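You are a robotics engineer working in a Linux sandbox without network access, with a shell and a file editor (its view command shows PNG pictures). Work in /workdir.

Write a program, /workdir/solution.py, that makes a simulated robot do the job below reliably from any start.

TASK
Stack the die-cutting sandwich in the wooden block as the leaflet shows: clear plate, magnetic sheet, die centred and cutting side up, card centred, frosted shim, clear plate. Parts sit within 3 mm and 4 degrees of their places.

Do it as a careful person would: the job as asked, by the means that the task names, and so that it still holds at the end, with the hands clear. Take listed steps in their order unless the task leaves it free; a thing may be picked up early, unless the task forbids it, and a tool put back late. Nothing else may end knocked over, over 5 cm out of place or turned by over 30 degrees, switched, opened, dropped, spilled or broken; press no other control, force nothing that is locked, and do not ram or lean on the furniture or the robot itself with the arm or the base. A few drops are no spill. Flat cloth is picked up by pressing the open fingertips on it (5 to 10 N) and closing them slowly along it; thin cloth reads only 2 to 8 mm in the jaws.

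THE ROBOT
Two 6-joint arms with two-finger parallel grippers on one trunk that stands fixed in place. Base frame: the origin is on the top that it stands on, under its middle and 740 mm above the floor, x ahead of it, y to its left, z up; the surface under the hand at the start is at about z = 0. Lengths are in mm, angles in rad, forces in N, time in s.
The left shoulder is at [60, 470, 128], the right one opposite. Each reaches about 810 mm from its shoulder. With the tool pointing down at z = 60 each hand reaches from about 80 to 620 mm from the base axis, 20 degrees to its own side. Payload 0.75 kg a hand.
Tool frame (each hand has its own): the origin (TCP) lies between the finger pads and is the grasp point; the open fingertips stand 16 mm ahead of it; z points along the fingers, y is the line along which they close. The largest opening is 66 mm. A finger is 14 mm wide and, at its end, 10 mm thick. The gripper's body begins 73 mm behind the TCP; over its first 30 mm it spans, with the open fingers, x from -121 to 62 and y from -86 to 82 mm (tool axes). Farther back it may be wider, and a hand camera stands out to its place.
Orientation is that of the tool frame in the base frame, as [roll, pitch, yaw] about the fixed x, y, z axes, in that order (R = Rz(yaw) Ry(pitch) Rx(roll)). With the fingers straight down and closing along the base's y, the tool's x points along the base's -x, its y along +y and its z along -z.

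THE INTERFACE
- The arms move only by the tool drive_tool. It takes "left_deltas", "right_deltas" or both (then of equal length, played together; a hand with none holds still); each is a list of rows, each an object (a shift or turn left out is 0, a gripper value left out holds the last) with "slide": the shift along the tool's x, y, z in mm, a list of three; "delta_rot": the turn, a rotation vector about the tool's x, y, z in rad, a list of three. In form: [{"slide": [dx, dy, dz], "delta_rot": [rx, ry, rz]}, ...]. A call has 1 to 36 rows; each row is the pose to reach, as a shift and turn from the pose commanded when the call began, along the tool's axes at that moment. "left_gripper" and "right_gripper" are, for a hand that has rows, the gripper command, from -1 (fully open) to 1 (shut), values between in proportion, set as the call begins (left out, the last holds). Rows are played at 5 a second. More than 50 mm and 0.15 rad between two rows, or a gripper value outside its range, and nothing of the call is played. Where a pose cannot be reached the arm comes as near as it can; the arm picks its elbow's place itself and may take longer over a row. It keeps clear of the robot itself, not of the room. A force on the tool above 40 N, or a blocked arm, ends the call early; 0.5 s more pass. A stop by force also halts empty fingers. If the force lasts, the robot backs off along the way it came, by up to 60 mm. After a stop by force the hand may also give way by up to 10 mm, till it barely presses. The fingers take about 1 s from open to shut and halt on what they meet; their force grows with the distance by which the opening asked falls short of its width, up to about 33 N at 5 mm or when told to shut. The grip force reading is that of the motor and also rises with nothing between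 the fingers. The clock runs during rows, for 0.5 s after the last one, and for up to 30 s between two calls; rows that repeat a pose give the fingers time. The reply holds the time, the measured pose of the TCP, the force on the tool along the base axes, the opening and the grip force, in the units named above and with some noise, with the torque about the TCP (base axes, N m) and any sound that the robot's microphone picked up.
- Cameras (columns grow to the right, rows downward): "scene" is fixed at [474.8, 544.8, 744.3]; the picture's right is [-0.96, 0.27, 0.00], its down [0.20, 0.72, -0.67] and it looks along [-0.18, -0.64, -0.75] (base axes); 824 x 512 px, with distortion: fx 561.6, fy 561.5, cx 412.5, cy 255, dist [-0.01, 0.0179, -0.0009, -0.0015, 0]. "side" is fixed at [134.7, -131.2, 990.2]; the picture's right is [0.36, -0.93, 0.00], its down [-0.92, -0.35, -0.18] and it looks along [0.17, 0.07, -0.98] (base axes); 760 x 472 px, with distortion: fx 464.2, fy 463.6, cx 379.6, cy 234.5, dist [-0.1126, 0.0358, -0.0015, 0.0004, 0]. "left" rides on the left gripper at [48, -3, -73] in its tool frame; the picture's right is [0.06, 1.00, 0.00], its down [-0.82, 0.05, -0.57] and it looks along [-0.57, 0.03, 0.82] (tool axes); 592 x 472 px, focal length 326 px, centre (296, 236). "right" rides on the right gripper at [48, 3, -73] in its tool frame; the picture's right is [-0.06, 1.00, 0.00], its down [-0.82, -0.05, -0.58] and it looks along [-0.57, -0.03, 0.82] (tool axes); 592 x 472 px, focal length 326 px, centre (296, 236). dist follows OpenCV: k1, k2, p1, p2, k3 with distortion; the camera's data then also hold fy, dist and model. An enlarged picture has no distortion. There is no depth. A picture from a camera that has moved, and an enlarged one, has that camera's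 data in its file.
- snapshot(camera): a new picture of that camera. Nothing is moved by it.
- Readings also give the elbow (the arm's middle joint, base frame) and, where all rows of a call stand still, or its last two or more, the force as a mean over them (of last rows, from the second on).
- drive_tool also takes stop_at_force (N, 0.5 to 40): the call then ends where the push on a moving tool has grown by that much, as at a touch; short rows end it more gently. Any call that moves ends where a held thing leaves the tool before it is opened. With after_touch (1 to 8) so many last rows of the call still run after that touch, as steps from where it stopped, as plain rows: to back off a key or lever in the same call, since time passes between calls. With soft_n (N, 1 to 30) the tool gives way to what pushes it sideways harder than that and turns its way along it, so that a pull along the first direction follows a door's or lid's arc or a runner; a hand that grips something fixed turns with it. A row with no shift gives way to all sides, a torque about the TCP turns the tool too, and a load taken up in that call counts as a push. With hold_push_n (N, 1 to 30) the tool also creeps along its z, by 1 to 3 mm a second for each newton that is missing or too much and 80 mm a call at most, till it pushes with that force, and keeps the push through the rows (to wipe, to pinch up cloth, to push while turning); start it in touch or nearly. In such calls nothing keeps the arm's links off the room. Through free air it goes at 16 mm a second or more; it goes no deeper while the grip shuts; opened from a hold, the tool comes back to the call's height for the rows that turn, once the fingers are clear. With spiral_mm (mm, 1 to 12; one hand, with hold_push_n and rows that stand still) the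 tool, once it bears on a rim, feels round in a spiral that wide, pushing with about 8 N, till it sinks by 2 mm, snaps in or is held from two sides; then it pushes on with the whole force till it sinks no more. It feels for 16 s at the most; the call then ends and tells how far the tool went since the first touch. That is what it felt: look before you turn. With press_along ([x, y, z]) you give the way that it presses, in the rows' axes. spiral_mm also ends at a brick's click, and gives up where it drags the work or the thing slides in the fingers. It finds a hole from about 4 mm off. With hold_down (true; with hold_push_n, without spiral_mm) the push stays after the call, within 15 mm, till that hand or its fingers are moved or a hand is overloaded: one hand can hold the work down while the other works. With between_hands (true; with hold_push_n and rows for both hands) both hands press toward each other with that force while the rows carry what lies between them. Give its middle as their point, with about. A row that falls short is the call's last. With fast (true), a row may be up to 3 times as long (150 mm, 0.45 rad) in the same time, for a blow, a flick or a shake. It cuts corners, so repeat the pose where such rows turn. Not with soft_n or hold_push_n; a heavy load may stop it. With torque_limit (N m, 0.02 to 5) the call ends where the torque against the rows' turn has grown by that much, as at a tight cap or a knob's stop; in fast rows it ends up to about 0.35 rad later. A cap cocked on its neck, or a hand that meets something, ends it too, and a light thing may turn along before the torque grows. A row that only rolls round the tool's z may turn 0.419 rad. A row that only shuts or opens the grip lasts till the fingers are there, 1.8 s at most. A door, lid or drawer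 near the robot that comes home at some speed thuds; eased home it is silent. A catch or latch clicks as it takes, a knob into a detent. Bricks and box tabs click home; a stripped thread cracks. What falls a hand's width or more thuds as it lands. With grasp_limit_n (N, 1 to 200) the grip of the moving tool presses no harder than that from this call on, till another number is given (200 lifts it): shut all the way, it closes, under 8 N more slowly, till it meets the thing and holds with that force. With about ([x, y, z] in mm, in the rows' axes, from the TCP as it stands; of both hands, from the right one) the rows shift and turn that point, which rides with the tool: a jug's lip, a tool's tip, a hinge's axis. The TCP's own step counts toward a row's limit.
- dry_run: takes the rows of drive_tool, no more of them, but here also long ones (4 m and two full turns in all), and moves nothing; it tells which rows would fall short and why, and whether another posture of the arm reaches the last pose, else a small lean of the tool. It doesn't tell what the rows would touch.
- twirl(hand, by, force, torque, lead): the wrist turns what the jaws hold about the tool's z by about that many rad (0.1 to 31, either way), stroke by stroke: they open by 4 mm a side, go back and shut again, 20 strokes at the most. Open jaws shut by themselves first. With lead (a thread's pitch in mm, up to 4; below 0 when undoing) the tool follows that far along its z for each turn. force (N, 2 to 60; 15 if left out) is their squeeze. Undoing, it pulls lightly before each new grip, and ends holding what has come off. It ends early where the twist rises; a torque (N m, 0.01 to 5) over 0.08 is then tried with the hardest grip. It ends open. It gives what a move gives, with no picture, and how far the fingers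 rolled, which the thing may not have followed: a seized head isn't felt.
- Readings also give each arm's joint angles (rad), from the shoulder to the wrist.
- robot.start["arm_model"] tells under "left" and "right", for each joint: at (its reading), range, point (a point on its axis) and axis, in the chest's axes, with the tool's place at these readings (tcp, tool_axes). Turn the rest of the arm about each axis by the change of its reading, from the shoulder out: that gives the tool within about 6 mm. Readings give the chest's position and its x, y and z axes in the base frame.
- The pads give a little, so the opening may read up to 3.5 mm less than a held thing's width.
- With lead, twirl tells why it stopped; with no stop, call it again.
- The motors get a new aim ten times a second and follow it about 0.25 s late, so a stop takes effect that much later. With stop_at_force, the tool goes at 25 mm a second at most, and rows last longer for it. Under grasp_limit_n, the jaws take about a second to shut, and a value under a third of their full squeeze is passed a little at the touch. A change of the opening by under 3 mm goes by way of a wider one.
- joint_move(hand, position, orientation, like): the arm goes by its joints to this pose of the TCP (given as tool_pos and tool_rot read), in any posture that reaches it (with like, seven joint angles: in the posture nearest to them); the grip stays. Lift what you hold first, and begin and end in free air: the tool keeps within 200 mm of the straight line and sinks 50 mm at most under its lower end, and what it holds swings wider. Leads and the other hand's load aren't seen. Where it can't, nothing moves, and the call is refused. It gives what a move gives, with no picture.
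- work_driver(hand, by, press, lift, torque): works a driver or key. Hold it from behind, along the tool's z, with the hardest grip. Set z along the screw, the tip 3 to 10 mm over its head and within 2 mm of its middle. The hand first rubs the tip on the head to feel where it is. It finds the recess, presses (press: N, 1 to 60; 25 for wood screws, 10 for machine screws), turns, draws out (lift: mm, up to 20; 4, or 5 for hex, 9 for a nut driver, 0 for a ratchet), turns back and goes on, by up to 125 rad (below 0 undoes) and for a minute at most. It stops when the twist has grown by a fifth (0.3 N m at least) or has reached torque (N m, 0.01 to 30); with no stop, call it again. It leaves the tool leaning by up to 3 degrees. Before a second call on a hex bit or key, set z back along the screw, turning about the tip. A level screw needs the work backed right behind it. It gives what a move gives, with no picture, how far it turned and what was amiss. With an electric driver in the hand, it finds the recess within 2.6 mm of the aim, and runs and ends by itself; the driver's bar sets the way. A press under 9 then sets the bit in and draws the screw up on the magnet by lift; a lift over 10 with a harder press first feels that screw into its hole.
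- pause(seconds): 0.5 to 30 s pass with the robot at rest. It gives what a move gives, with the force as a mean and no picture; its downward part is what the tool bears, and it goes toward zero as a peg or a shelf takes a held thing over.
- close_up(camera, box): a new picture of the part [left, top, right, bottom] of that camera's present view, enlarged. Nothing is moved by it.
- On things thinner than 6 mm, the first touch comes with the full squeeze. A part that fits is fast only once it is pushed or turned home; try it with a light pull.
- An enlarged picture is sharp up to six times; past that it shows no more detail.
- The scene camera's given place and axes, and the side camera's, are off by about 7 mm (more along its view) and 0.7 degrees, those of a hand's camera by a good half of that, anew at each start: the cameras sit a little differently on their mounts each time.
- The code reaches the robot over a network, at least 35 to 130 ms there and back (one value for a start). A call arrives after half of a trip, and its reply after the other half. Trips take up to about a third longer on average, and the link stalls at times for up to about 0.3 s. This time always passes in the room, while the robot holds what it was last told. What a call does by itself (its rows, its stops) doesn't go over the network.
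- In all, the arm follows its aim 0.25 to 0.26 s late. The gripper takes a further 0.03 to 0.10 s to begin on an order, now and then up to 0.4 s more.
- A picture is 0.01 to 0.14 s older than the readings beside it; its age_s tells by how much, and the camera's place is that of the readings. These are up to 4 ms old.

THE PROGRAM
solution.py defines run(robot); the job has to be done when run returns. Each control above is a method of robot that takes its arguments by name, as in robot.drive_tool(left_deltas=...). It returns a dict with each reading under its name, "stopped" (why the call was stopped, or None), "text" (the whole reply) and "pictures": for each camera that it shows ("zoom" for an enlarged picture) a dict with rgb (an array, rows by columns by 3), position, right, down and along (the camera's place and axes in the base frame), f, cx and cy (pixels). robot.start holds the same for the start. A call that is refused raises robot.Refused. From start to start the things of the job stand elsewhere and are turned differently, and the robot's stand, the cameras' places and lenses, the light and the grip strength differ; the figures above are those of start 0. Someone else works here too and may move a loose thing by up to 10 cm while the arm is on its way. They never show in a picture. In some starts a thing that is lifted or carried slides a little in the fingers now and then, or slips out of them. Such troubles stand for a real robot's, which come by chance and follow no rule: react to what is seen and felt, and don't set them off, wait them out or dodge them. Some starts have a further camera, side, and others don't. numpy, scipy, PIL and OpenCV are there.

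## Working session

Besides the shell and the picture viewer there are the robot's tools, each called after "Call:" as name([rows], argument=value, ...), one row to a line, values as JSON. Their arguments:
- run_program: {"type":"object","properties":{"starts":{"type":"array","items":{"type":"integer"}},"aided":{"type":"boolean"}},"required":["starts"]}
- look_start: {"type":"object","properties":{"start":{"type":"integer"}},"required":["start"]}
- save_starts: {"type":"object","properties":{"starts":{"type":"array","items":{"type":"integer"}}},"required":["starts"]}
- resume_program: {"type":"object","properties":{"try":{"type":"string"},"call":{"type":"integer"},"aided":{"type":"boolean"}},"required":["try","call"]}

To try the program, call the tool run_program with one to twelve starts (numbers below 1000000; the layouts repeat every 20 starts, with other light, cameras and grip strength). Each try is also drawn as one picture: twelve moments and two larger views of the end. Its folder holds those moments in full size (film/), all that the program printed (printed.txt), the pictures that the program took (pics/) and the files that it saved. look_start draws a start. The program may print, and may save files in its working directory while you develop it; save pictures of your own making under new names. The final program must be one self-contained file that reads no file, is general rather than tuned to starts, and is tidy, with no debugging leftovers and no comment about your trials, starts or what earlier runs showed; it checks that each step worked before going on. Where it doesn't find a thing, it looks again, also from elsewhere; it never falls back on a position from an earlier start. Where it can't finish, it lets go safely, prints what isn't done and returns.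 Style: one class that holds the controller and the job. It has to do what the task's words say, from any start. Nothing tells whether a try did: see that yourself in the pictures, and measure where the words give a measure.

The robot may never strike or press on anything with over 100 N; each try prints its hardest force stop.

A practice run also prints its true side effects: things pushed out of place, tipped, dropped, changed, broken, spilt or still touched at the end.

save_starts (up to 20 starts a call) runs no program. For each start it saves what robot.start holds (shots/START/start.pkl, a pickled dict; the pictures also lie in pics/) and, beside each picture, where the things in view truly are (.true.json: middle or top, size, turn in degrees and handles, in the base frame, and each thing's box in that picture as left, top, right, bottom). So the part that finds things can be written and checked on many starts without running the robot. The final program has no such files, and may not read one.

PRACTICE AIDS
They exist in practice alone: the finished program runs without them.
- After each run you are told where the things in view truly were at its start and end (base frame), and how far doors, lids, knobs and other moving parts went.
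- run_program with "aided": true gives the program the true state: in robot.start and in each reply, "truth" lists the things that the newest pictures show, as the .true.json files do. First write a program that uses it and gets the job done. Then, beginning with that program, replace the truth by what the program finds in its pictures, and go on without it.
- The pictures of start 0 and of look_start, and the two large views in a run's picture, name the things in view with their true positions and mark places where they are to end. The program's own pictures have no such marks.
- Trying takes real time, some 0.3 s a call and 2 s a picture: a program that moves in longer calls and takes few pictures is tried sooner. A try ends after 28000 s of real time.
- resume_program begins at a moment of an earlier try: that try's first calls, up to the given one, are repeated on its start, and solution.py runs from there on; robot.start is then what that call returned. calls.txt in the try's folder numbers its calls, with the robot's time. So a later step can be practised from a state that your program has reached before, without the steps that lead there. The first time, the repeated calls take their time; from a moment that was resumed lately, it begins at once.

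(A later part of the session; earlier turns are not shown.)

```bash
cd /workdir && ls && wc -l geo.py vis.py head.py arms.py tail.py && cat mkfinal.py && awk '$1>=600 && $1+0==$1' runs/067_start717/trace.txt | head -150
```

```text
an1.py
an10.py
an11.py
an12.py
an13.py
an14.py
an15.py
an16.py
an17.py
an18.py
an19.py
an2.py
an20.py
an3.py
an4.py
an5.py
an6.py
an7.py
an8.py
an9.py
arms.py
arms_v3.py
arms_v4.py
arms_v5.py
arms_v6.py
arms_v7.py
arms_v8.py
build.sh
chk.py
core.py
dev.py
die.py
drop.py
drop2.py
e1.py
e10.py
e2.py
e3.py
e4.py
e5.py
e6.py
e7.py
e8.py
e9.py
ed1.py
ed2.py
ed3.py
exp.sh
exp2.py
exp3.py
exp4.py
exp_common.py
final_v1.py
final_v2.py
geo.py
geo_v5.py
geo_v6.py
geo_v8.py
grid.py
h2.py
harness.py
head.py
head_v3.py
head_v4.py
head_v5.py
head_v6.py
head_v7.py
head_v8.py
job.py
job_v1.py
job_v2.py
lib.py
lim.py
miscard.py
mk.sh
mkfinal.py
mm.py
mont.py
off.py
pics
probe.py
probe2.py
rep.py
resume.sh
runs
shots
sm.sh
solution.py
start0
stop_die.py
t1.py
t10.py
t11.py
t12.py
t13.py
t14.py
t15.py
t16.py
t17.py
t18.py
t19.py
t2.py
t20.py
t21.py
t22.py
t23.py
t24.py
t25.py
t26.py
t27.py
t28.py
t29.py
t3.py
t30.py
t31.py
t32.py
t33.py
t34.py
t35.py
t36.py
t37.py
t38.py
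t39.py
t4.py
t40.py
t41.py
t42.py
t43.py
t44.py
t45.py
t46.py
t47.py
t48.py
t49.py
t5.py
t50.py
t51.py
t52.py
t53.py
t54.py
t55.py
t56.py
t57.py
t58.py
t59.py
t6.py
t60.py
t61.py
t62.py
t7.py
t8.py
t9.py
tail.py
tail_v10.py
tail_v3.py
tail_v4.py
tail_v5.py
tail_v6.py
tail_v7.py
tail_v8.py
tail_v9.py
tmp
tr.sh
vis.py
vis_v2.py
vis_v3.py
vis_v4.py
vis_v5.py
vis_v6.py
vis_v7.py
vis_v8.py
vis_v9.py
wrapper.py
  224 geo.py
  430 vis.py
   63 head.py
  238 arms.py
  578 tail.py
 1533 total
import re, ast
HEAD = '''"""Stack the die-cutting sandwich in the wooden block: plate, magnetic sheet, die, card, shim, plate.

Poses are 4 x 4 matrices in mm. The job is done in the frame of the cutting mat, whose printed grid tells a hand's
camera where it truly is. A thing's frame lies in the middle of its underside, with x along its length. A hand's
tip frame has the tool's axes and lies between the ends of the fingers.
"""
'''
geo, vis, head, arms, tail = (open(f).read() for f in ('geo.py', 'vis.py', 'head.py', 'arms.py', 'tail.py'))
src = HEAD + geo.rstrip('\n') + '\n' + vis.rstrip('\n') + '\n' + head + arms + tail.rstrip('\n') + '\n'

def rep(a, b):
    global src
    assert src.count(a) == 1, (a, src.count(a))
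    src = src.replace(a, b)

rep('''    def note(self, *words):
        pass

''' if '        pass\n\n    # The arms' in src else '''    def note(self, *words):
        pass
''', '')
src = re.sub(r'        if (best\[1\]|self\.on_block\(pose\)):\n            self\.note\(.*\n', '', src)
src = re.sub(r'(?m)^ *self\.note\(.*\n', '', src)
rep('print("TROUBLE", trouble)', 'print(f"A step failed: {trouble}")')
rep('''        print("not done:", self.undone())
''', '''        if self.undone():
            print("Not done, as they aren't known to lie in their places:", ", ".join(self.undone()))
''')
for before, title in (('def turn(w)', 'Poses'), ('def camera_frame(', "Where a hand's camera is"), ('SIZE = {', 'The shapes of the things'),
                      ('def in_sight(', 'Finding things in pictures'), ('STACK = (', 'The controller and the job')):
    rep('\n' + before, '\n# ' + title + '\n\n' + before)
assert 'note(' not in src
from wrapper import wrapped
src, left = wrapped(src)
print(*left, sep='\n')
open('solution.py', 'w').write(src)
print(len(src.split('\n')), 'lines')
600 rise [-87.95  11.71  47.96] 59.0
602 look #75 c378 locate view True [ 1.16  1.35 -2.7 ] [-2.05 -2.15 -0.6 ] tip [-80.01 -38.03  86.03] gap 65.9
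602 recognise card [-92.9   29.37  32.  ] [  0.     0.   -78.72] 1.0
602 options ([-93, 29, 32, 0], 0.9) ([-101, 12, 28, 19], -0.1) ([-80, 33, 30, 1], -0.1) ([-79, 35, 26, 0], 0.0) ([-113, 28, 29, 12], -0.1)
602 seek card 1 [-92.89  29.4   31.95] [ -0.07   0.14 -78.7 ] 0.9
621 look #76 c380 seek view True [ 1.45  1.96 -3.52] [-1.39 -2.32 -0.68] tip [-142.5    -3.58   94.63] gap 65.9
621 options ([-93, 29, 32, 0], 0.83) ([-88, 30, 32, 7], -0.1) ([-102, 15, 31, 3], -0.1) ([-107, 38, 32, 0], -0.1)
621 seek card 2 [-92.91  28.97  32.45] [ -0.13  -0.12 -78.67] 0.83
621 OFFSET card [ 6.87  2.45  0.45  0.02  0.16 -0.71] False
621 FOUND card #75-76 [-93, 29, 33] -79 0 TRUE ([-93, 28, 33], -78, 0)
621 plan card 4.01 right [-7.6  -0.    1.26] [15.   -0.02] 180.0 12 4.98
633 look #77 c382 pick hover True [-0.15  0.84 -4.78] [-2.09 -1.71 -0.28] tip [-96.46  17.66  54.92] gap 65.9
636 align 0 [ 0.03 -1.08  6.78] [0.02 0.03 0.07] [  2.28 -24.64  -7.79   0.52  12.65  -5.2 ]
638 align 1 [-0.47 -1.01  1.37] [-0.09  0.01  0.07] [  2.53 -26.24 -10.31  -0.52  18.27  -4.68]
638 look #78 c385 advance pick True [-0.47  0.43 -4.99] [-1.98 -1.58 -0.09] tip [-91.27  22.13  44.14] gap 65.9
638 hover card [-92.94  28.96  32.45] 1.0
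638 glide [ -0.18  -0.61 -13.79] [-0.2  -0.12 -0.09] [  2.53 -26.24 -10.31  -0.52  18.27  -4.68]
640 glide [ 1.23  0.16 -7.99] [ 0.05 -0.48 -0.31] [ -3.   -29.9   -6.3   -4.83  10.63  -0.77]
641 glide [-0.92 -0.36 -5.19] [-0.04 -0.32 -0.26] [ -6.06 -30.51  -1.12  -3.15   8.34   0.08]
642 glide [ 0.1   0.27 -0.69] [-0.26 -0.41  0.  ] [  1.84 -28.86 -11.65  -6.98  20.48  -1.3 ]
643 glide [-0.03  0.83 -0.29] [-0.05 -0.27 -0.31] [ -3.34 -28.55 -10.35  -3.27  16.04   1.73]
644 settle [-92.58  18.76  30.13]
644 depth card 3.6 5.98
647 jaws [-87.93  19.75  30.84]
647 shut card 51.6 3.6 [-2.42 -0.01 -2.9 ] 5.98
649 jaws [-87.77  18.79  30.73]
649 shut card 51.4 17.5 [-3.39  0.   -2.99] 5.98
651 rise [-87.61  20.29  60.93] 51.4
654 look #79 c395 lay_aside carry_over True [-1.44  1.2  -4.28] [-2.4  -0.8  -0.41] tip [ 69.57 -58.58  61.62] gap 51.4
654 slid? [ 0.91  0.06 -0.55  0.17  0.12 -0.22] 0.44 0.5
654 held [ 0.81  0.06 -0.43 -0.    0.19 -0.25] 0.5 51.4
658 align 0 [-0.59  0.72  4.6 ] [-0.01  0.12  0.15] [  3.99 -25.83 -10.05   0.7   14.67  -4.37]
658 glide [-0.58  0.73 -9.4 ] [-0.01  0.12  0.15] [  3.99 -25.83 -10.05   0.7   14.67  -4.37]
659 glide [-0.06  0.73 -4.7 ] [-0.01  0.06  0.2 ] [  3.56 -24.95 -11.73   0.11  15.02  -5.3 ]
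660 glide [ 0.2   0.89 -1.  ] [ 0.22 -0.15  0.25] [  3.37 -28.44  -9.3    0.95  10.94  -7.6 ]
661 glide [ 0.08  0.57 -0.8 ] [ 0.16 -0.1   0.33] [  3.9  -26.85  -9.62   1.24  11.43  -9.28]
662 glide [0.41 0.69 0.8 ] [ 0.22 -0.17 -0.03] [ -1.29 -28.47  -9.29  -0.04   9.78  -2.46]
662 settle [ 74.86 -56.9    8.96]
664 jaws [ 75.16 -56.8    8.86]
666 jaws [ 75.18 -56.58   8.56]
668 rise [ 76.4  -56.76  28.65] 58.8
669 look #80 c406 locate view True [ 0.18  1.62 -2.24] [-2.27 -1.41 -0.86] tip [ 60.88 -69.16  76.02] gap 65.8
669 recognise card [ 74.28 -46.04   8.  ] [  0.    0.  -89.8] 1.0
674 look #81 c408 locate view True [ 1.24  1.3  -2.9 ] [-1.92 -2.09 -0.62] tip [-73.48 -37.26  87.98] gap 65.8
674 recognise die [-89.56  27.54  26.5 ] [  0.     0.   -78.96] 0.99
674 options ([-168, -27, 0, 35], -0.12) ([-161, 28, 18, 19], -0.04) ([-89, 24, 32, 2], 0.99)
674 seek die 1 [-88.68  23.59  31.91] [  1.03  -1.41 -19.58] 0.99
681 look #82 c410 seek view True [ 1.25  2.27 -3.38] [-1.45 -2.31 -0.75] tip [-143.42   -2.84   97.17] gap 65.8
681 options ([-40, 34, -3, 36], -0.19) ([-137, -3, 30, 38], -0.17) ([-89, 25, 31, 2], 0.98)
681 seek die 2 [-88.89  24.53  30.68] [  1.18  -1.3  -19.2 ] 0.98
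681 OFFSET die [ 1.71 -2.03  0.68 -1.63 -0.64 -1.04] True
681 FOUND die #81-82 [-89, 25, 32] -79 2 TRUE ([-89, 23, 31], -79, 0)
681 plan die 5.03 left [0.02 0.03 0.04] [2.32 4.55] -105.0 12 2.68
694 look #83 c414 pick hover True [-0.66  3.51  1.06] [ 0.28 -1.06  0.54] tip [-89.37  24.13  64.55] gap 54.1
697 align 0 [-1.64 -0.34 -0.23] [-0.15  0.15 -0.12] [ 3.4   1.28 16.05  2.53 -0.37 -4.7 ]
697 look #84 c416 advance pick True [-0.92  3.46  0.79] [ 0.27 -1.02  0.45] tip [-87.47  24.81  42.68] gap 54.1
697 hover die [-88.85  24.54  30.68] 1.15
697 glide [ -1.35  -0.26 -13.03] [-0.14  0.1   0.38] [ 3.4   1.28 16.05  2.53 -0.37 -4.7 ]
699 glide [-0.45 -0.27 -8.03] [-0.15  0.1   0.5 ] [ 2.59  2.02 14.94  2.56  0.01 -4.46]
700 glide [ 0.05 -0.77 -3.43] [-0.15  0.1   0.61] [ 2.59  3.77 10.    2.62  3.31 -3.26]
700 glide [-0.25 -0.27 -1.53] [-0.15  0.1   0.61] [-1.99  2.96 10.67  2.66  3.45 -3.2 ]
702 glide [-0.45  0.13 -0.63] [-0.15  0.1   0.61] [-2.06  2.41 13.04  2.59  1.65 -2.99]
702 glide [-0.45  0.16 -0.53] [-0.03  0.09  0.62] [-1.65  3.52 13.08  1.48  2.3  -1.98]
704 glide [-0.35  0.13 -0.53] [-0.15  0.1   0.5 ] [-2.77  2.61 16.53  2.57 -2.22 -4.9 ]
704 glide [-0.38  0.14 -0.43] [-0.14  0.21  0.38] [-2.88  3.09 17.14  4.65 -2.61 -8.46]
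706 glide [-0.38  0.14 -0.43] [-0.13  0.21  0.27] [ -2.14   3.1   18.66   4.7   -4.31 -10.39]
706 glide [-0.38  0.14 -0.43] [-0.13  0.21  0.27] [ -2.09   3.21  20.02   4.63  -5.79 -10.22]
708 glide [-0.38  0.24 -0.33] [-0.13  0.21  0.27] [ -2.17   2.88  21.73   4.63  -7.18 -10.17]
708 settle [-88.43  24.29  30.07]
708 depth die 0.65 3.67
712 jaws [-88.48  23.84  30.07]
712 shut die 40.3 4.4 [ 0.1   0.36 -0.66] 3.67
714 jaws [-88.49  23.81  30.07]
714 shut die 39.6 17.8 [ 0.11  0.36 -0.66] 3.67
716 rise [-89.73  26.79  58.48] 39.6
723 look #85 c434 locate view True [-1.06  3.62 -0.19] [ 1.   -0.81  1.03] tip [80.3  48.48 77.53] gap 65.9
723 recognise die [82.32 55.15  8.  ] [ 0.    0.   82.61] -0.04
723 options ([90, 64, 7, 18], 1.01) ([90, 64, 6, 18], 1.1) ([187, 38, 21, 29], -0.09) ([90, 64, 7, 18], 1.01) ([90, 64, 6, 18], 1.1)
723 seek die 1 [90.4  63.89  6.48] [ 1.77 18.4  10.06] 1.1
728 look #86 c436 seek view True [-1.57  3.75 -0.39] [ 1.16 -0.8   1.23] tip [139.83 127.8   95.78] gap 65.9
728 options ([90, 64, 7, 18], 1.01) ([90, 64, 7, 18], 1.1) ([24, -14, 15, 46], -0.26) ([90, 64, 7, 18], 1.01) ([90, 64, 7, 18], 1.1)
728 seek die 2 [90.31 63.89  6.55] [ 1.77 18.4   9.97] 1.1
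728 FOUND die #85-86 [91, 64, 7] 71 18 TRUE ([91, 65, 8], 71, 19)
728 plan magnet 11.54 right [-0.    0.    0.43] [5. 0.] 180.0 12 0.89
741 look #87 c440 locate view True [ 1.41  1.44 -2.75] [-1.99 -2.06 -0.72] tip [-79.8  -42.16  97.66] gap 65.8
741 recognise magnet [-90.63  24.26  29.  ] [  0.     0.   -78.11] 0.96
741 options ([-92, 22, 37, 21], 0.22) ([-88, 20, 48, 28], 0.08) ([-95, 17, 54, 5], 0.36) ([-94, 38, 29, 6], -0.1)
741 seek magnet 1 [-94.56  16.76  53.92] [ -0.85  -4.9  -78.8 ] 0.36
758 look #88 c442 seek view True [ 1.68  1.42 -3.29] [-1.55 -2.21 -0.59] tip [-154.29  -18.4    88.11] gap 65.8
758 options ([-91, 24, 29, 1], 0.64) ([-90, 24, 26, 0], 0.09) ([-96, 53, 29, 1], 0.26) ([-93, 24, 40, 24], 0.17) ([-87, 8, 29, 1], -0.1)
758 seek magnet 2 [-90.54  24.09  28.93] [ -0.62   0.51 -78.13] 0.64
770 look #89 c444 seek view True [ 1.04  1.85 -2.51] [-2.25 -1.82 -1.07] tip [-15.48 -30.79  98.55] gap 65.8
770 options ([-91, 24, 29, 1], 0.42) ([-90, 24, 26, 0], 0.04) ([-96, 23, 37, 8], 0.24) ([-91, 24, 29, 0], 0.64) ([-90, 24, 26, 0], 0.04) ([-96, 51, 29, 2], 0.32)
770 OFFSET magnet [ 0.44 -0.02  0.02  0.47 -0.09  0.06] True
770 FOUND magnet #87-89 [-91, 24, 30] -78 0 TRUE ([-90, 23, 30], -78, 0)
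770 plan magnet 1.98 right [-7.58 -0.    0.2 ] [ 5.   -0.47] 180.0 12 4.17
782 look #90 c446 pick hover True [ 0.8   1.06 -3.73] [-1.99 -2.02 -0.51] tip [-91.4   12.05  45.39] gap 65.8
785 align 0 [2.07 0.76 4.17] [ 0.25 -0.3   0.  ] [  1.75 -22.22 -19.3   -2.73  12.89  -4.48]
788 align 1 [-0.85 -2.57 -0.91] [-0.4   0.31 -0.06] [  0.57 -22.24 -16.46  -0.43  18.79  -5.61]
790 align 2 [ 0.97 -0.88 -0.02] [-0.19  0.13 -0.08] [ -1.6  -21.05 -20.13  -0.65  22.66  -5.97]
790 look #91 c450 advance pick True [ 0.77  0.92 -3.73] [-1.87 -1.9  -0.42] tip [-89.98  17.41  41.22] gap 65.8
790 hover magnet [-90.59  24.21  29.02] 0.73
790 glide [  0.96  -0.63 -14.59] [-0.3   0.01 -0.11] [ -1.6  -21.05 -20.13  -0.65  22.66  -5.97]
792 glide [ -0.72   0.34 -10.28] [-0.41 -0.07 -0.  ] [ -8.55 -19.79 -20.3   -3.01  22.36  -2.9 ]
793 glide [-1.12  0.9  -5.39] [-0.17 -0.08 -0.06] [ -1.16 -22.28 -15.19  -1.36  15.78  -2.26]
794 glide [-1.12  0.6  -3.09] [-0.17 -0.08  0.05] [ -1.21 -21.97 -14.4   -1.13  14.91  -4.68]
795 glide [-1.02  0.6  -2.69] [-0.17 -0.08  0.05] [ -0.44 -20.45 -13.26  -1.03  12.28  -5.13]
796 glide [-0.04  0.52  0.21] [-0.11 -0.36 -0.03] [  0.39 -23.06 -13.98  -5.43  12.5   -2.42]
797 settle [-89.57  15.76  23.92]
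797 depth magnet 5.28 5.17
800 jaws [-89.35  15.54  23.72]
800 shut magnet 55.7 6.9 [-1.17 -0.03 -5.48] 5.17
802 jaws [-89.45  15.54  23.72]
802 shut magnet 55.3 18.1 [-1.15 -0.03 -5.48] 5.17
804 rise [-88.31  17.58  57.33] 55.3
808 look #92 c461 lay_aside carry_over True [-1.77 -0.06 -2.42] [-2.51 -0.75  0.02] tip [  47.46 -218.52   49.8 ] gap 55.3
808 held [-0.82 -0.08 -2.56 -0.    0.82 -0.12] 0.97 55.3
812 align 0 [ 0.33 -0.32  2.85] [ 0.08  0.22 -0.23] [ -1.58 -23.   -17.5    3.25  23.08  -4.12]
812 glide [  0.32  -0.33 -11.15] [ 0.08  0.22 -0.23] [ -1.58 -23.   -17.5    3.25  23.08  -4.12]
813 glide [-0.29  1.34 -5.66] [ 0.31 -0.05  0.03] [ -8.43 -26.36 -13.67   4.25  16.41  -6.02]
814 glide [ 0.17  1.1  -2.35] [ 0.19 -0.27  0.12] [  0.14 -26.89 -14.97  -0.34  16.01  -4.3 ]
815 glide [ 0.83  1.85 -0.36] [ 0.37 -0.5  -0.02] [ -0.86 -27.88 -15.92  -0.13  12.61  -1.65]
816 settle [  55.19 -218.81    8.42]
817 jaws [  55.64 -219.17    8.12]
819 jaws [  54.99 -218.93    8.12]
821 rise [  55.56 -218.     30.02] 63.0
822 look #93 c471 locate view True [-1.43 -0.15 -1.66] [-2.53 -0.77 -0.03] tip [  47.76 -252.02   63.32] gap 66.0
822 recognise magnet [  54.16 -207.13    8.  ] [  0.     0.   -89.74] 0.0
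822 options ([55, -211, 11, 0], 0.9) ([54, -211, 8, 0], 0.0) ([55, -209, 10, 1], 0.4) ([54, -211, 8, 0], 0.0) ([54, -156, 10, 2], 0.02) ([54, -154, 8, 1], 0.02) ([53, -267, 14, 16], 0.27)
822 seek magnet 1 [  54.55 -211.19   10.92] [  0.49   0.22 -89.74] 0.9
839 look #94 c473 seek view True [-0.4  -0.12 -1.7 ] [-2.11 -1.2   0.  ] tip [  -7.42 -204.74   66.38] gap 66.0
839 options ([55, -211, 11, 1], 0.66) ([55, -208, 8, 0], 0.0) ([54, -166, 11, 1], 0.09) ([55, -161, 8, 0], 0.0) ([55, -223, 11, 1], -0.1) ([55, -223, 8, 0], 0.0) ([55, -185, 11, 1], -0.1) ([54, -186, 8, 0], 0.0)
839 seek magnet 2 [  54.6  -211.2    11.24] [ -0.22   0.6  -89.69] 0.66
852 look #95 c475 seek view True [-1.86  1.01 -1.31] [-2.63 -0.79 -0.43] tip [ 130.16 -251.58   72.97] gap 66.0
852 options ([55, -210, 11, 0], 0.44) ([55, -208, 8, 0], 0.31) ([55, -227, 11, 1], 0.26) ([55, -229, 8, 0], 0.3) ([55, -210, 11, 0], 0.64) ([55, -208, 8, 0], 0.31) ([55, -245, 10, 0], -0.1) ([55, -245, 8, 6], 0.0)
852 FOUND magnet #93-95 [55, -210, 11] 90 0 TRUE ([56, -210, 12], -89, 0)
852 plan lower plate 10.38 left [-0.  0.  0.] [0. 0.] 180.0 12 3.51
852 plan lower plate 9.97 right [-0.    0.    0.43] [5. 0.] 180.0 12 3.51
866 look #96 c477 locate view True [ 1.53  1.31 -2.79] [-1.95 -2.03 -0.66] tip [-77.24 -39.01  97.06] gap 66.0
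866 recognise lower plate [-90.6   19.79  34.45] [ -4.42  -5.46 -76.91] 0.31
866 options ([-134, -16, 33, 70], 0.27) ([-78, 153, 34, 15], 0.4) ([-78, 153, 33, 16], 0.25) ([-97, 4, 40, 2], 0.36) ([-101, 21, 43, 0], 0.3)
866 seek lower plate 1 [-78.32 153.47  33.75] [-12.91  10.96  87.45] 0.4
895 look #97 c481 seek view True [ 0.8   5.73 -0.24] [ 1.08 -0.77  0.5 ] tip [-75.82 200.6  102.91] gap 65.9
895 options ([-74, 180, 27, 28], 0.12) ([-74, 168, 29, 29], 0.11) ([-73, 192, 26, 28], 0.24) ([-77, 161, 27, 16], 0.26)
895 seek lower plate 2 [-77.1  161.06  27.06] [-6.02 16.65 86.47] 0.26
908 FOUND lower plate #96-97 [-91, 23, 22] -78 38 TRUE ([-76, 210, 10], -90, 0)
```

```bash
cd /workdir && cat tail.py
```

```text
    def sightings(self, pics, kind, z):
        """The places in some overviews where a thing of this kind may lie, the likeliest first."""
        found, raised = [], kind == "plate" and z == RISER
        options = [(score + 0.5 * raised * on_risers(pic, pose), pose)
                   for pic in pics for score, pose in search(pic, kind, np.zeros(2), 340, z)]
        for _, pose in sorted(options, key=lambda option: -option[0]):
            if (np.abs(pose[:2, 3]) < MAT_HALF[:2] + 50).all() and not any(near(pose, other, 50) for other in found):
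                found.append(pose)
        return found

    def survey(self):
        """Find everything roughly, the plainest things first. Nothing lies on anything else yet."""
        for hand in HANDS:
            self.calibrate(hand)
        self.find_mat()
        pics = [self.overview(hand) for hand in HANDS]
        taken = []
        for kind in ("block", "magnet", "die", "card", "shim", "plate"):
            found = [pose for pose in self.sightings(pics, kind, 0 if kind == "block" else RISER)
                     if heights(taken, carry(pose, outline(kind, (0, 0, 1000))[0]), -8).max() < 0]
            if len(found) < 1 + (kind == "plate"):
                raise LookupError(f"the {kind} isn't in sight")
            if kind == "plate":
                self.poses["lower plate"], self.poses["upper plate"] = sorted(found[:2], key=lambda pose: pose[1, 3])
            else:
                self.poses[kind] = found[0] @ level(0, 0, 0, np.pi / 2 * (kind == "die"))
                taken += boxes(kind, self.poses[kind])
        self.homes = {name: self.poses[name] for name in STACK}
        self.unsure = ["block"]
        self.use(self.plan(STACK[0], self.seat(STACK[0]))[1] or self.hand)
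        self.note("survey", *[(name[:5], pose[:2, 3].round().astype(int).tolist(), round(np.degrees(yaw_of(pose)))) for name, pose in self.poses.items()])

    # Where things are

    def solids(self, but, opaque=False):
        """What things can lie on and the hand can meet, or what hides things."""
        names = [name for name in self.poses if name not in (but, self.held) and not (opaque and "plate" in name)]
        solids = [box for name in names for box in boxes(kind_of(name), self.poses[name], -0.3 * opaque)]
        if opaque:
            return solids + self.load(self.tip(self.hand)) * (but != self.held)
        mat = (shift(z=-MAT_HALF[2]), MAT_HALF)
        return solids + [mat] + [box for name, home in self.homes.items() for box in risers(name, home)]

    def load(self, tip):
        """What of the held part hides things: of a clear plate, only its rim."""
        if self.held is None or "plate" not in self.held:
            return boxes(self.held, tip @ self.hold, 1.0) if self.held else []
        return [(tip @ self.hold @ shift(x, y, 1.5), np.array([0.6 if x else 76, 0.6 if y else 28, 1.8]))
                for x, y in ((76, 0), (-76, 0), (0, 28), (0, -28))]

    def seat(self, name):
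        return self.poses["block"] @ shift(z=SEAT[name])

    def on_block(self, pose):
        return (np.abs(offset(pose, self.poses["block"])[:2]) < (70, 35)).all() and pose[2, 3] > 20

    def seated(self, name):
        """Whether the part lies in its place. Die and card can still slide, so until they are covered they are held to
        a closer limit, which widens each time that they have been set."""
        off = offset(self.poses[name], self.seat(name))
        loose = name in ("die", "card") and not self.on_block(self.poses["shim"])
        limit = min(1.9 + 0.3 * self.placings[name], 2.7) if loose else 2.7
        return np.hypot(*off[:2]) < limit and abs(off[2]) < 2.5 and np.hypot(*off[3:5]) < 0.05 and abs(off[5]) < 0.058

    def block_is_at(self, pose):
        """Note the block's pose; what lies on it goes along."""
        old = self.poses["block"]
        pose = pose if pose[:3, 0] @ old[:3, 0] > 0 else pose @ HALF_TURN
        stacked = [name for name in STACK if self.on_block(self.poses[name])]
        self.poses.update({name: pose @ inverse(old) @ self.poses[name] for name in stacked}, block=pose)

    def viewpoint(self, name, pose, earlier):
        """A place for the hand, away from those of earlier pictures, with the most of a thing in its camera's sight."""
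        hand, kind = self.hand, kind_of(name)
        points = carry(pose, outline(kind, (0, 0, 1000))[0])
        screens = boxes("block", self.poses["block"], -1) * (name != "block")
        if name != "block" and near(pose, self.seat(name), 15):
            pose, kind, screens = self.poses["block"], "block", []
        radial, lengthwise = np.arctan2(*self.outward(hand, pose)[1::-1]), yaw_of(self.facing(hand, pose))
        height = 100 if kind == "block" else 75 if near(pose, self.homes[name], 15) else 105
        options = []
        for yaw, aside in itertools.product((lengthwise, radial, radial - 0.8, radial + 0.8), (0, -45, 45, -85, 85)):
            tip = level(*pose[:2, 3], 0, yaw) @ frame(DOWN, (35 - SIZE[kind][0] / 2, aside, height))
            tip = self.in_reach(hand, tip)
            view = {**self.first[hand], "pose": tip @ self.mount[hand], "mount": self.mount[hand],
                    "gap": self.gap(hand) if self.held else FULL_GAP}
            seen = in_sight(view, points, screens + self.load(tip)).mean()
            again = sum(ramp(np.linalg.norm(twist(view["pose"], camera)[:2]), 90, 30) for camera in earlier)
            askew = abs(wrap(yaw - (radial if kind == "die" else lengthwise)))
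            options.append((abs(aside) / 600 + 0.1 * askew + again - seen, tip))
        return min(options, key=lambda option: option[0])[1]

    def view(self, name, place, earlier=()):
        """Pictures of a place from close by. Those of the block are also used to check where it is."""
        if not self.held:
            tip = place @ frame(DOWN)
            self.use(min(HANDS, key=lambda hand: max(self.stretch(hand, tip), 620) + (hand != self.hand)))
        closing = name == STACK[-1] and self.on_block(place)
        for _ in range(3):
            self.travel(self.hand, self.viewpoint(name, place, earlier), **({} if self.held else self.jaws(self.hand, FULL_GAP)))
            pics = self.look(self.hand, carry(self.facing(self.hand, self.seat(name)), (75, 0, 2)) if closing else None)
            if pics[0]["sure"]:
                break
            earlier = [*earlier, pics[0]["pose"]]
        if name != "block" and near(place, self.poses["block"], 110):
            pose, share = self.fitted(pics[:1], "block", self.poses["block"], (4, 4, 0, 0, 0, 0.03))
            if share < 0.55 and self.on_block(place):
                pose, share = self.recognise(pics[:1], "block", self.poses["block"])
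            if share > 0.55:
                self.block_is_at(pose)
        return pics

    def mistaken(self, name, pose):
        """Whether a pose found for a part is that of another with the same outline. In the stack, colour tells
        all but the plates."""
        stacked, size = self.on_block(pose), SIZE[kind_of(name)][:2]
        twins = [other for other in STACK if other != name and SIZE[kind_of(other)][:2] == size and ("plate" in name or not stacked)]
        limits = (5, 5, 5, 0.1, 0.1, 0.2) if stacked else (90, 12, 10, 0.2, 0.2, 0.2)
        return any((np.abs(offset(pose, self.poses[other])) < limits).all() for other in twins)

    def fitted(self, pics, name, guess, reach):
        pose, share = fit(pics, kind_of(name), guess, reach, self.solids(name, opaque=True))
        ends = carry(pose, ((-76, 0, 3), (76, 0, 3)))
        if "plate" in name and not np.any([in_sight(pic, ends) for pic in pics], axis=0).all():
            share -= 0.15
        return pose, 0.0 if self.mistaken(name, pose) else share

    def lying_near(self, pics, name, guess):
        """The pose of a thing near the guess, if possible resting on what is under it, and how well it is met."""
        kind = kind_of(name)
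        solids = [(middle, half) for middle, half in self.solids(name) if middle[2, 3] - half[2] < guess[2, 3] + 0.5]
        pose, share = self.fitted(pics, name, guess, (28 if kind == "block" else 12, 12, 0, 0, 0, 0.12))
        rest = resting(kind, pose, solids)
        if not near(rest, pose, np.inf, 0.5, 0.01):
            rest, met = self.fitted(pics, name, rest, (8, 8, 0, 0, 0, 0.05))
            if met > share - 0.1:
                pose, share = rest, met
        if kind == "block" and share < 0.8:
            free, met = self.fitted(pics, name, pose, (3, 3, 3, 0.03, 0.03, 0.02))
            if met > share + 0.06:
                return free, met - 0.06
        return pose, share

    def recognise(self, pics, name, place, radius=120):
        """The best pose for a thing within radius of a place, however it lies, and how well it is met."""
        kind, solids = kind_of(name), self.solids(name)
        if kind == "block":
            found = search(pics[-1], kind, place[:3, 3], radius + 30, 0, self.load(self.tip(self.hand)))
            guesses = [place] + [guess for _, guess in found]
            return max((self.lying_near(pics, name, guess) for guess in guesses), key=lambda option: option[1])
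        options, screens = [(place, 0.0)], self.solids(name, opaque=True)
        if kind == "die":
            found = hunt_die(pics[0], place[:3, 3], radius, screens)
        else:
            found = hunt(pics, kind, place[:3, 3], radius, solids, screens, lambda pose: not self.mistaken(name, pose))
        for _, guess in found:
            free, met = self.fitted(pics, name, guess, (3, 3, 3, 0.1, 0.04, 0.04))
            options.append((free, met - 0.1))
            rests = (level(*free[:2, 3], 0, yaw_of(free)), resting(kind, free, solids))
            options += [self.fitted(pics, name, rest, (3, 3, 0, 0, 0, 0.03)) for rest in rests if near(rest, free, 1, 4, 0.3 if kind == "die" else 0.1)]
        self.note("options", *[(np.r_[p[:3, 3], np.degrees(np.arccos(min(1, p[2, 2])))].round().astype(int).tolist(), round(float(s), 2)) for p, s in options[1:]])
        return max(options, key=lambda option: option[1] + 0.1 * near(option[0], place, 8, 4))

    def places(self, name):
        """Where else to look for a thing, the likeliest place first."""
        last = self.poses[name]
        origin = self.taken_from.get(name, last)
        yield nudged(last, np.r_[twist(last, origin)[:2] / 2, 0, 0, 0, 0])
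        yield origin
        if not self.held:
            yield from self.sightings([self.overview(hand) for hand in HANDS], kind_of(name), 0)[:3]
        yield self.poses["block"]
        for y, x in itertools.product((-200, -70, 70, 200), (-70, 70)):
            yield level(x, y, 0, np.pi / 2)

    def seek(self, name, pic):
        """The pose of a thing that isn't lying as expected: the first to hold good from two sides, else the best."""
        best, taken = (None, 0.42), [pic["pose"]]
        for place in itertools.chain([self.poses[name]], self.places(name)):
            pics = self.view(name, place, taken)[:1] if pic is None else [pic]
            (pose, share), pic = self.recognise(pics, name, place), None
            for _ in range(2):
                self.note("seek", name, len(pics), pose[:3, 3], np.degrees(offset(pose, level(0, 0, 0, 0))[3:]), share)
                if share > 0.25 and (len(pics) == 1 or share < 0.7):
                    pics = self.view(name, pose, [each["pose"] for each in pics])[:1] + pics
                    pose, share = self.recognise(pics[:2], name, pose, 40)
            taken += [each["pose"] for each in pics]
            best = max(best, (pose, share), key=lambda option: option[1])
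            if share > 0.55:
                break
        if best[0] is None:
            raise LookupError(f"the {name} isn't to be found")
        return best[0]

    def locate(self, name):
        """Find a thing with the hand's camera and note its pose."""
        seating = name != "block" and near(self.poses[name], self.seat(name), 15)
        pics = self.view(name, self.seat(name) if seating else self.poses[name])
        place = self.seat(name) if seating else self.poses[name]
        if seating and name == STACK[-1]:
            pose, share = place, float(rim_shows(pics[-1], place))
        else:
            pose, share = self.lying_near(pics[:1], name, place)
        self.note("recognise", name, pose[:3, 3], np.degrees(offset(pose, level(0, 0, 0, 0))[3:]), share)
        as_expected = name == "block" or near(pose, place if seating else self.homes[name], 15, 1.5, 0.04)
        upset = seating and not all(near(self.poses[under], self.seat(under), 15, 2.5) for under in STACK[:STACK.index(name)])
        if share < (0.6 if name in ("block", "die") else 0.7) or upset or not as_expected:
            pose = self.seek(name, pics[0])
        if seating and not near(pose, place, 15):
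            self.doubt_stack(place)
        if name == "block":
            return self.block_is_at(pose)
        if name == "die":
            turned = yaw_of(pose) - yaw_of(self.poses[name])
            pose = pose @ level(0, 0, 0, wrap(turned, np.pi / 3) - turned)
        self.poses[name] = pose
        self.doubted.discard(name)
        if name not in self.taken_from and near(pose, self.homes[name], np.inf, 1, 0.04):
            self.homes[name] = pose
        if name in STACK[-2:] and self.seated(name):
            card, share = fit(pics[:1], "card", self.poses["card"], (12, 6, 0, 0, 0, 0.12), veiled=True)
            self.note("veiled card", offset(card, self.seat("card"))[[0, 1, 5]] * (1, 1, 57.3), share)
            if share > 0.6:
                self.poses["card"] = card
                self.doubted.discard("card")
        if self.on_block(pose):
            self.note("OFFSET", name, offset(pose, self.seat(name)) * (1, 1, 1, 57.3, 57.3, 57.3), self.seated(name))

    # Taking and setting down

    def clearance(self, name, tip, opening, margin=4.0, width=None):
        """How far the hand could sink from this pose, keeping a margin to what stands higher than the fingertips."""
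        width = SIZE[kind_of(name)][1] if width is None else width
        points, solids = carry(tip, hand_points(width, opening)), self.solids(name)
        points = points[points[:, 2] < max(tip[2, 3] + 20, 70)]
        under, beside = heights(solids, points, 1.5), heights(solids, points, margin)
        return (points[:, 2] - np.where(beside > tip[2, 3] + 5, beside, under)).min()

    def hover(self, name, tip, gap):
        """Come to rest over a pose of the tip, higher than whatever stands near it."""
        hand, height = self.hand, max(12, 7 - self.clearance(name, tip, 12, margin=14, width=max(gap - 12, 0)))
        self.travel(hand, self.in_reach(hand, shift(z=max(height + 14, 58 - tip[2, 3])) @ tip), **self.jaws(hand, gap))
        self.look(hand)
        self.align(hand, shift(z=height) @ tip, within=1.5)

    def plan(self, name, target):
        """The cost, hand, grip, spare opening and depth with which the part is best taken to go to the target."""
< truncated lines 248-304 >
... """The shortest slide that leaves the part flat on the mat with room for the fingers, or else the longest."""
        kind, pose, solids = kind_of(name), self.poses[name], self.solids(name)
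        length, width, _ = SIZE[kind]
        strip = np.mgrid[-14:15:4, -1:1:21j, 0:1].reshape(3, -1).T * (1, width / 2 + 24, 1)
        beside = np.array([strip + (along * length, 0, 0) for along in ((0,) if kind == "die" else (-0.2, 0, 0.2))])
        bounds, options = np.maximum(MAT_HALF[:2] - 30, np.abs(pose[:2, 3]) + 50), []
        for angle in yaw_of(self.poses["block"]) + np.radians(np.arange(0, 360, 15)):
            step, last = np.array([np.cos(angle), np.sin(angle), 0]), max(resting(kind, pose, solids)[2, 3], pose[2, 3])
            for slide in range(12, 120, 6):
                there = resting(kind, shift(*step * slide) @ pose, solids)
                if there[2, 3] > last + 0.5 or (np.abs(there[:2, 3]) > bounds).any():
                    break
                last = there[2, 3]
                free = last < 0.1 and (heights(solids, carry(there, beside)) < last + 0.1).all(1).any()
                from_block = carry(inverse(self.poses["block"]) @ there, beside[:, 0])[:, :2]
                room = np.linalg.norm(np.maximum(np.abs(from_block) - (95, 42), 0), axis=1).min()
                far = min(self.stretch(hand, there @ frame(DOWN)) for hand in HANDS)
                cost = slide if free else 300 + slide / 2 + 5 * last - 4 * min(room, 30)
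                options.append((cost + 3 * max(0, far - 530), step * slide))
        if not options:
            raise RuntimeError(f"the {name} is caught where it lies")
        return min(options, key=lambda option: option[0])[1]

    def pressing_pose(self, name, way):
        """The hand and the pose of its shut fingertips on the part, low on one that leans, to slide it from."""
        pose, (length, width, height) = self.poses[name], SIZE[kind_of(name)]
        spots = carry(pose, np.mgrid[-0.4:0.4:5j, -0.38:0.38:5j, 1:2].reshape(3, -1).T * (length, width, height))
        options = []
        for hand, spot, lean, spin in itertools.product(HANDS, spots, np.radians((0, 10, 20, 30)), (-0.8, 0, 0.8)):
            tip = level(*spot, np.arctan2(*self.outward(hand, pose)[1::-1])) @ grip_on(0, lean, spin)
            far = max(self.stretch(hand, shift(*part * way) @ tip) for part in (0, 1))
            aside = np.linalg.norm(np.cross(spot - pose[:3, 3], unit(way))) + 0.3 * np.linalg.norm(spot - pose[:3, 3])
            cost = max(0, far - 550) + 30 * lean + 3 * (hand != self.hand) + abs(spin) + 2 * spot[2] + 0.3 * aside
            options.append((cost, hand, tip))
        for _, hand, tip in sorted(options, key=lambda option: option[0]):
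            sliding = (shift(*part * (way + (0, 0, height - tip[2, 3]))) @ tip for part in (0, 0.5, 1))
            if all(self.clearance(name, there, 0, 6, width=0) > -1 for there in sliding):
                return hand, tip
        raise RuntimeError(f"the {name} is out of the fingers' reach")

    def drag(self, name):
        """Slide a part that can't be gripped into the open, with the shut fingertips pressed on it."""
        self.patience -= 6
        way = self.way_out(name)
        hand, tip = self.pressing_pose(name, way)
        self.note("DRAG", name, hand, way, tip[:3, 3])
        self.use(hand)
        self.hover(name, tip, 0)
        self.unsure, self.just_seen = [name], set()
        self.doubt_stack(self.poses[name])
        self.glide(hand, shift(z=0.5) @ tip)
        self.drive(hand, [self.aim[hand]] * 5, hold_push_n=4)
        step = self.base[:3, :3].T @ (1.15 * way + 7 * unit(way))
        shares = np.linspace(0, 1, min(int(np.linalg.norm(step) / 2.5), 35) + 1)
        self.drive(hand, [shift(*step * share) @ self.aim[hand] for share in shares], hold_push_n=4)
        self.poses[name] = resting(kind_of(name), shift(*way) @ self.poses[name], self.solids(name))
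        self.drive(hand, [shift(z=up) @ self.aim[hand] for up in (10, 20, 35, 50, 60)])
        J, (middle, band) = self.jacobian(hand), self.friction(hand)
        risen = nudged(self.read(hand), J @ (middle + band * np.sign(np.linalg.solve(J, np.r_[0, 0, 1, 0, 0, 0]))))
        crept = (inverse(self.aim[hand]) @ risen)[2, 3]  # pushing has moved the command
        self.aim[hand] = self.aim[hand] @ shift(z=crept)

    def gripping(self):
        return self.gap(self.hand) > 5 and self.state[self.hand + "_gripper_force"] > 1.5

    def holding(self):
        width = SIZE[kind_of(self.held)][1] * abs(self.hold[1, 1] if self.held != "die" else 1)
        return abs(self.gap(self.hand) + 0.8 - width) < 3 and self.gripping()

    def see_held(self, pics):
        """Find how the part sits in the fingers now."""
        kind, tip = kind_of(self.held), self.tip(self.hand)
        if not self.holding():
            raise RuntimeError(f"the {self.held} slipped out")
        believed = tip @ self.hold
        if kind == "die":
            pose, share = fit(pics[:1], kind, believed, (7, 7, 7, 0, 0, 0.1))
        else:
            pose, share = fit(pics, kind, believed, (2, 0.5, 0.7, 0, 0.02, 0.01))
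        if share < 0.7 and kind != "die":
            slid = fit(pics[:1], kind, believed, (10, 1, 8, 0.02, 0.15, 0.03))[0]
            slid, met = fit(pics, kind, slid, (1.5, 0.5, 0.7, 0, 0.02, 0.01))
            self.note("slid?", twist(np.eye(4), inverse(believed) @ slid) * (1, 1, 1, 57.3, 57.3, 57.3), met, share)
            if met > share + 0.25 and abs(slid[:3, 2] @ tip[:3, 1]) < 0.04:  # between flat pads it stays square
                pose, share = slid, met
        self.note("held", twist(np.eye(4), inverse(believed) @ pose) * (1, 1, 1, 57.3, 57.3, 57.3), share, self.gap(self.hand))
        if share > 0.45:
            self.hold = inverse(tip) @ pose

    def over(self, target, height=None):
        """The pose of the tip that holds its part over the target: at the given height, or else where it is let go."""
        tip = target @ inverse(self.hold)
        if height is not None:
            return shift(z=height - target[2, 3]) @ tip
        return shift(z=(0.8 if self.held == "die" else RELEASE_GAP) + max(0, -self.clearance(self.held, tip, 7))) @ tip

    def carry_over(self, target):
        """Lift the part over the block's height and take it to above the target."""
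        hand = self.hand
        points = carry(self.tip(hand) @ self.hold, outline(kind_of(self.held), (0, 0, -1000))[0])
        if points[:, 2].min() < CARRY_HEIGHT - 6:
            self.rise(hand, CARRY_HEIGHT - points[:, 2].min())
        self.travel(hand, self.in_reach(hand, self.over(target, CARRY_HEIGHT)), stride=25)
        self.see_held(self.look(hand))

    def sight_in(self, reach):
        """See how the part sits in the fingers and where the block is; tell how well that was met. With the die
        in hand little of the block shows, and the magnetic sheet in it is the guide."""
        block, guide = self.poses["block"], "magnet" if self.held == "die" else "block"
        pics = self.look(self.hand, carry(block, (75, 0, 40)) if SIZE[kind_of(self.held)][0] > 100 else None)
        self.see_held(pics)
        pose, share = fit(pics, guide, self.poses[guide], (reach, reach, 0, 0, 0, reach / 150), self.solids(guide, opaque=True), either_side=True)
        self.note("guide", guide, twist(self.poses[guide], pose), share)
        if share > 0.55:
            self.block_is_at(pose @ inverse(self.poses[guide]) @ block)
        return share

    def let_go(self, pose):
        """Ease the squeeze, which would otherwise flick the part aside, open and rise."""
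        self.set_jaws(self.hand, 0, grasp_limit_n=1)
        self.set_jaws(self.hand, SIZE[kind_of(self.held)][1] + 7)
        self.poses[self.held], self.held = pose, None
        self.rise(self.hand, 20, grasp_limit_n=SQUEEZE)

    def lay_aside(self):
        """Put the held part back on its risers."""
        hand, name = self.hand, self.held
        target = self.facing(hand, resting(kind_of(name), self.homes[name], self.solids(name)), inverse(self.hold))
        self.carry_over(target)
        self.align(hand, shift(z=14) @ self.over(target), within=2)
        self.glide(hand, self.over(target))
        self.settle(hand)
        self.let_go(target)

    def find_block_again(self):
        """Look for the block from higher up, past the held part, and tell whether it was found."""
        self.rise(self.hand, 20)
        pics = self.view("block", self.poses["block"])
        pose, share = self.recognise(pics, "block", self.poses["block"])
        self.note("block again", twist(self.poses["block"], pose), share)
        if share > 0.55:
            self.block_is_at(pose)
        return share > 0.55

    def place(self):
        """Lower the held part into its seat, and go round again where it doesn't arrive there well."""
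        hand, name, confirmed = self.hand, self.held, False
        for attempt in range(6):
            block = self.poses["block"] = self.facing(hand, self.poses["block"], inverse(self.hold))
            if self.stretch(hand, self.over(self.seat(name), 53)) > 592:
                break
            hop = name in ("die", "card") and near(self.tip(hand) @ self.hold, self.seat(name), 10, 12)
            self.rise(hand, 16) if hop else self.carry_over(self.seat(name))
            self.align(hand, self.over(self.seat(name), 47 if hop else 53))
            if self.sight_in(3) < 0.65 and not confirmed:
                if not self.find_block_again():
                    self.unsure.append("block")
                    break
                confirmed = near(self.poses["block"], block, 3)
                continue
            self.glide(hand, self.over(self.seat(name)), stop=5.0)
            self.sight_in(1.5)
            self.glide(hand, self.over(self.seat(name)))
            self.settle(hand)
            off = twist(self.tip(hand), self.over(self.seat(name)))
            self.note("gate", name, off[:3], np.degrees(off[3:]))
            if np.hypot(*off[:2]) < 1.3 + 0.3 * attempt and off[2] > -2 - 0.5 * attempt:
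                self.placings[name] += 1
                return self.let_go(self.seat(name))
        self.lay_aside()

    def doubt_stack(self, place):
        """What is stacked so far has to be checked again if this place of a mishap is close to it."""
        if near(place, self.poses["block"], 170):
            self.doubted |= {name for name in STACK if self.on_block(self.poses[name])}

    def set_down(self):
        """Lower whatever is in the jaws onto what is under them, and let go of it."""
        hand, tip = self.hand, self.tip(self.hand)
        if self.gripping():
            self.glide(hand, shift(z=-self.clearance(self.held, tip, 7, width=self.gap(hand))) @ tip, stop=2.0)
            self.set_jaws(hand, self.gap(hand) + 7, rows=2)
        self.poses[self.held], self.held = resting(kind_of(self.held), tip @ self.hold, self.solids(self.held)), None

    def recover(self):
        """Get the hand clear after a step has failed, and note what it may have lost or moved."""
        hand = self.hand
        self.doubt_stack(self.tip(hand))
        if self.held and not self.holding():
            self.set_down()
        if self.tip(hand)[2, 3] < 80:
            self.drive(hand, [shift(z=up) @ self.rest_aim(hand) for up in (8, 20, 35, 45)])
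        self.just_seen, self.shaken = set(), False

    # The job

    def next_part(self):
        """The part to be moved next, and whether it goes to its seat or is in the way there."""
        name = self.undone()[0]
        in_the_way = [later for later in STACK[STACK.index(name) + 1:] if self.on_block(self.poses[later])]
        return (in_the_way[-1], False) if in_the_way else (name, True)

    def route(self, name, to_seat):
        """The hand, grip and opening for a part, and whether it goes straight to its seat or first to its risers,
        where it can be gripped well. A card that is set again goes there too, so that the die under it can be seen."""
        pose = self.poses[name]
        if to_seat:
            cost, hand, grip, opening, depth = self.plan(name, self.seat(name))
            flat = near(pose, level(*pose[:3, 3], 0), 1, tilt=0.06)
            firm = cost < 30 and depth > 4 and flat and not self.on_block(pose)
            beside_seat = near(pose, self.seat(name), 15, 3, 0.1) and STACK[STACK.index(name) - 1] not in self.doubted
            if hand and (firm or near(pose, self.homes[name], 8, 1, 0.03) or beside_seat and name != "card"):
                return hand, grip, opening, True
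        return *self.plan(name, self.homes[name])[1:4], False

    def advance(self):
        """Take the next part to where it has to go, after a look at it and at what shows of a doubted stack."""
        name, to_seat = self.next_part()
        hand, grip, opening, straight = self.route(name, to_seat)
        below = STACK[:STACK.index(name)]
        showing = set(below[-1:] * (not self.on_block(self.poses[name])))
        showing |= {"magnet"} & set(below) if not self.on_block(self.poses["shim"]) else set()
        if to_seat and showing & self.doubted:
            self.unsure = sorted(showing & self.doubted, key=STACK.index)
        elif name not in self.just_seen:
            self.use(hand or self.hand)
            self.unsure = [name]
        elif hand is None:
            self.drag(name)
        else:
            self.use(hand)
            self.pick(name, grip, opening)
            self.place() if straight else self.lay_aside()

    def step(self):
        """Do the next thing that is needed."""
        if not self.homes:
            self.survey()
        elif self.shaken:
            self.recover()
        elif self.held:
            self.lay_aside()
        elif self.unsure:
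            self.locate(self.unsure[-1])
            self.just_seen.add(self.unsure.pop())
        else:
            self.advance()

    def attempt(self, action, *arguments):
        """Do something; a failure is noted and uses up patience, most of all a thing that wasn't found."""
        self.patience -= 1
        try:
            action(*arguments)
        except (LookupError, RuntimeError, ValueError, self.robot.Refused) as trouble:
            print("TROUBLE", trouble)
            self.patience -= 60 if isinstance(trouble, LookupError) else 6
            self.shaken = True

    def undone(self):
        """The parts that aren't known to lie in their places."""
        return [name for name in STACK if not self.homes or name in self.unsure or not self.seated(name)]

    def run(self):
        while self.undone() and self.patience > 0:
            self.attempt(self.step)
        for action in (self.recover, self.lay_aside, self.set_down):
            if self.held:
                self.attempt(action)
        for hand in HANDS:
            self.attempt(self.park, hand)
        print("not done:", self.undone())


def run(robot):
    Sandwich(robot).run()
```

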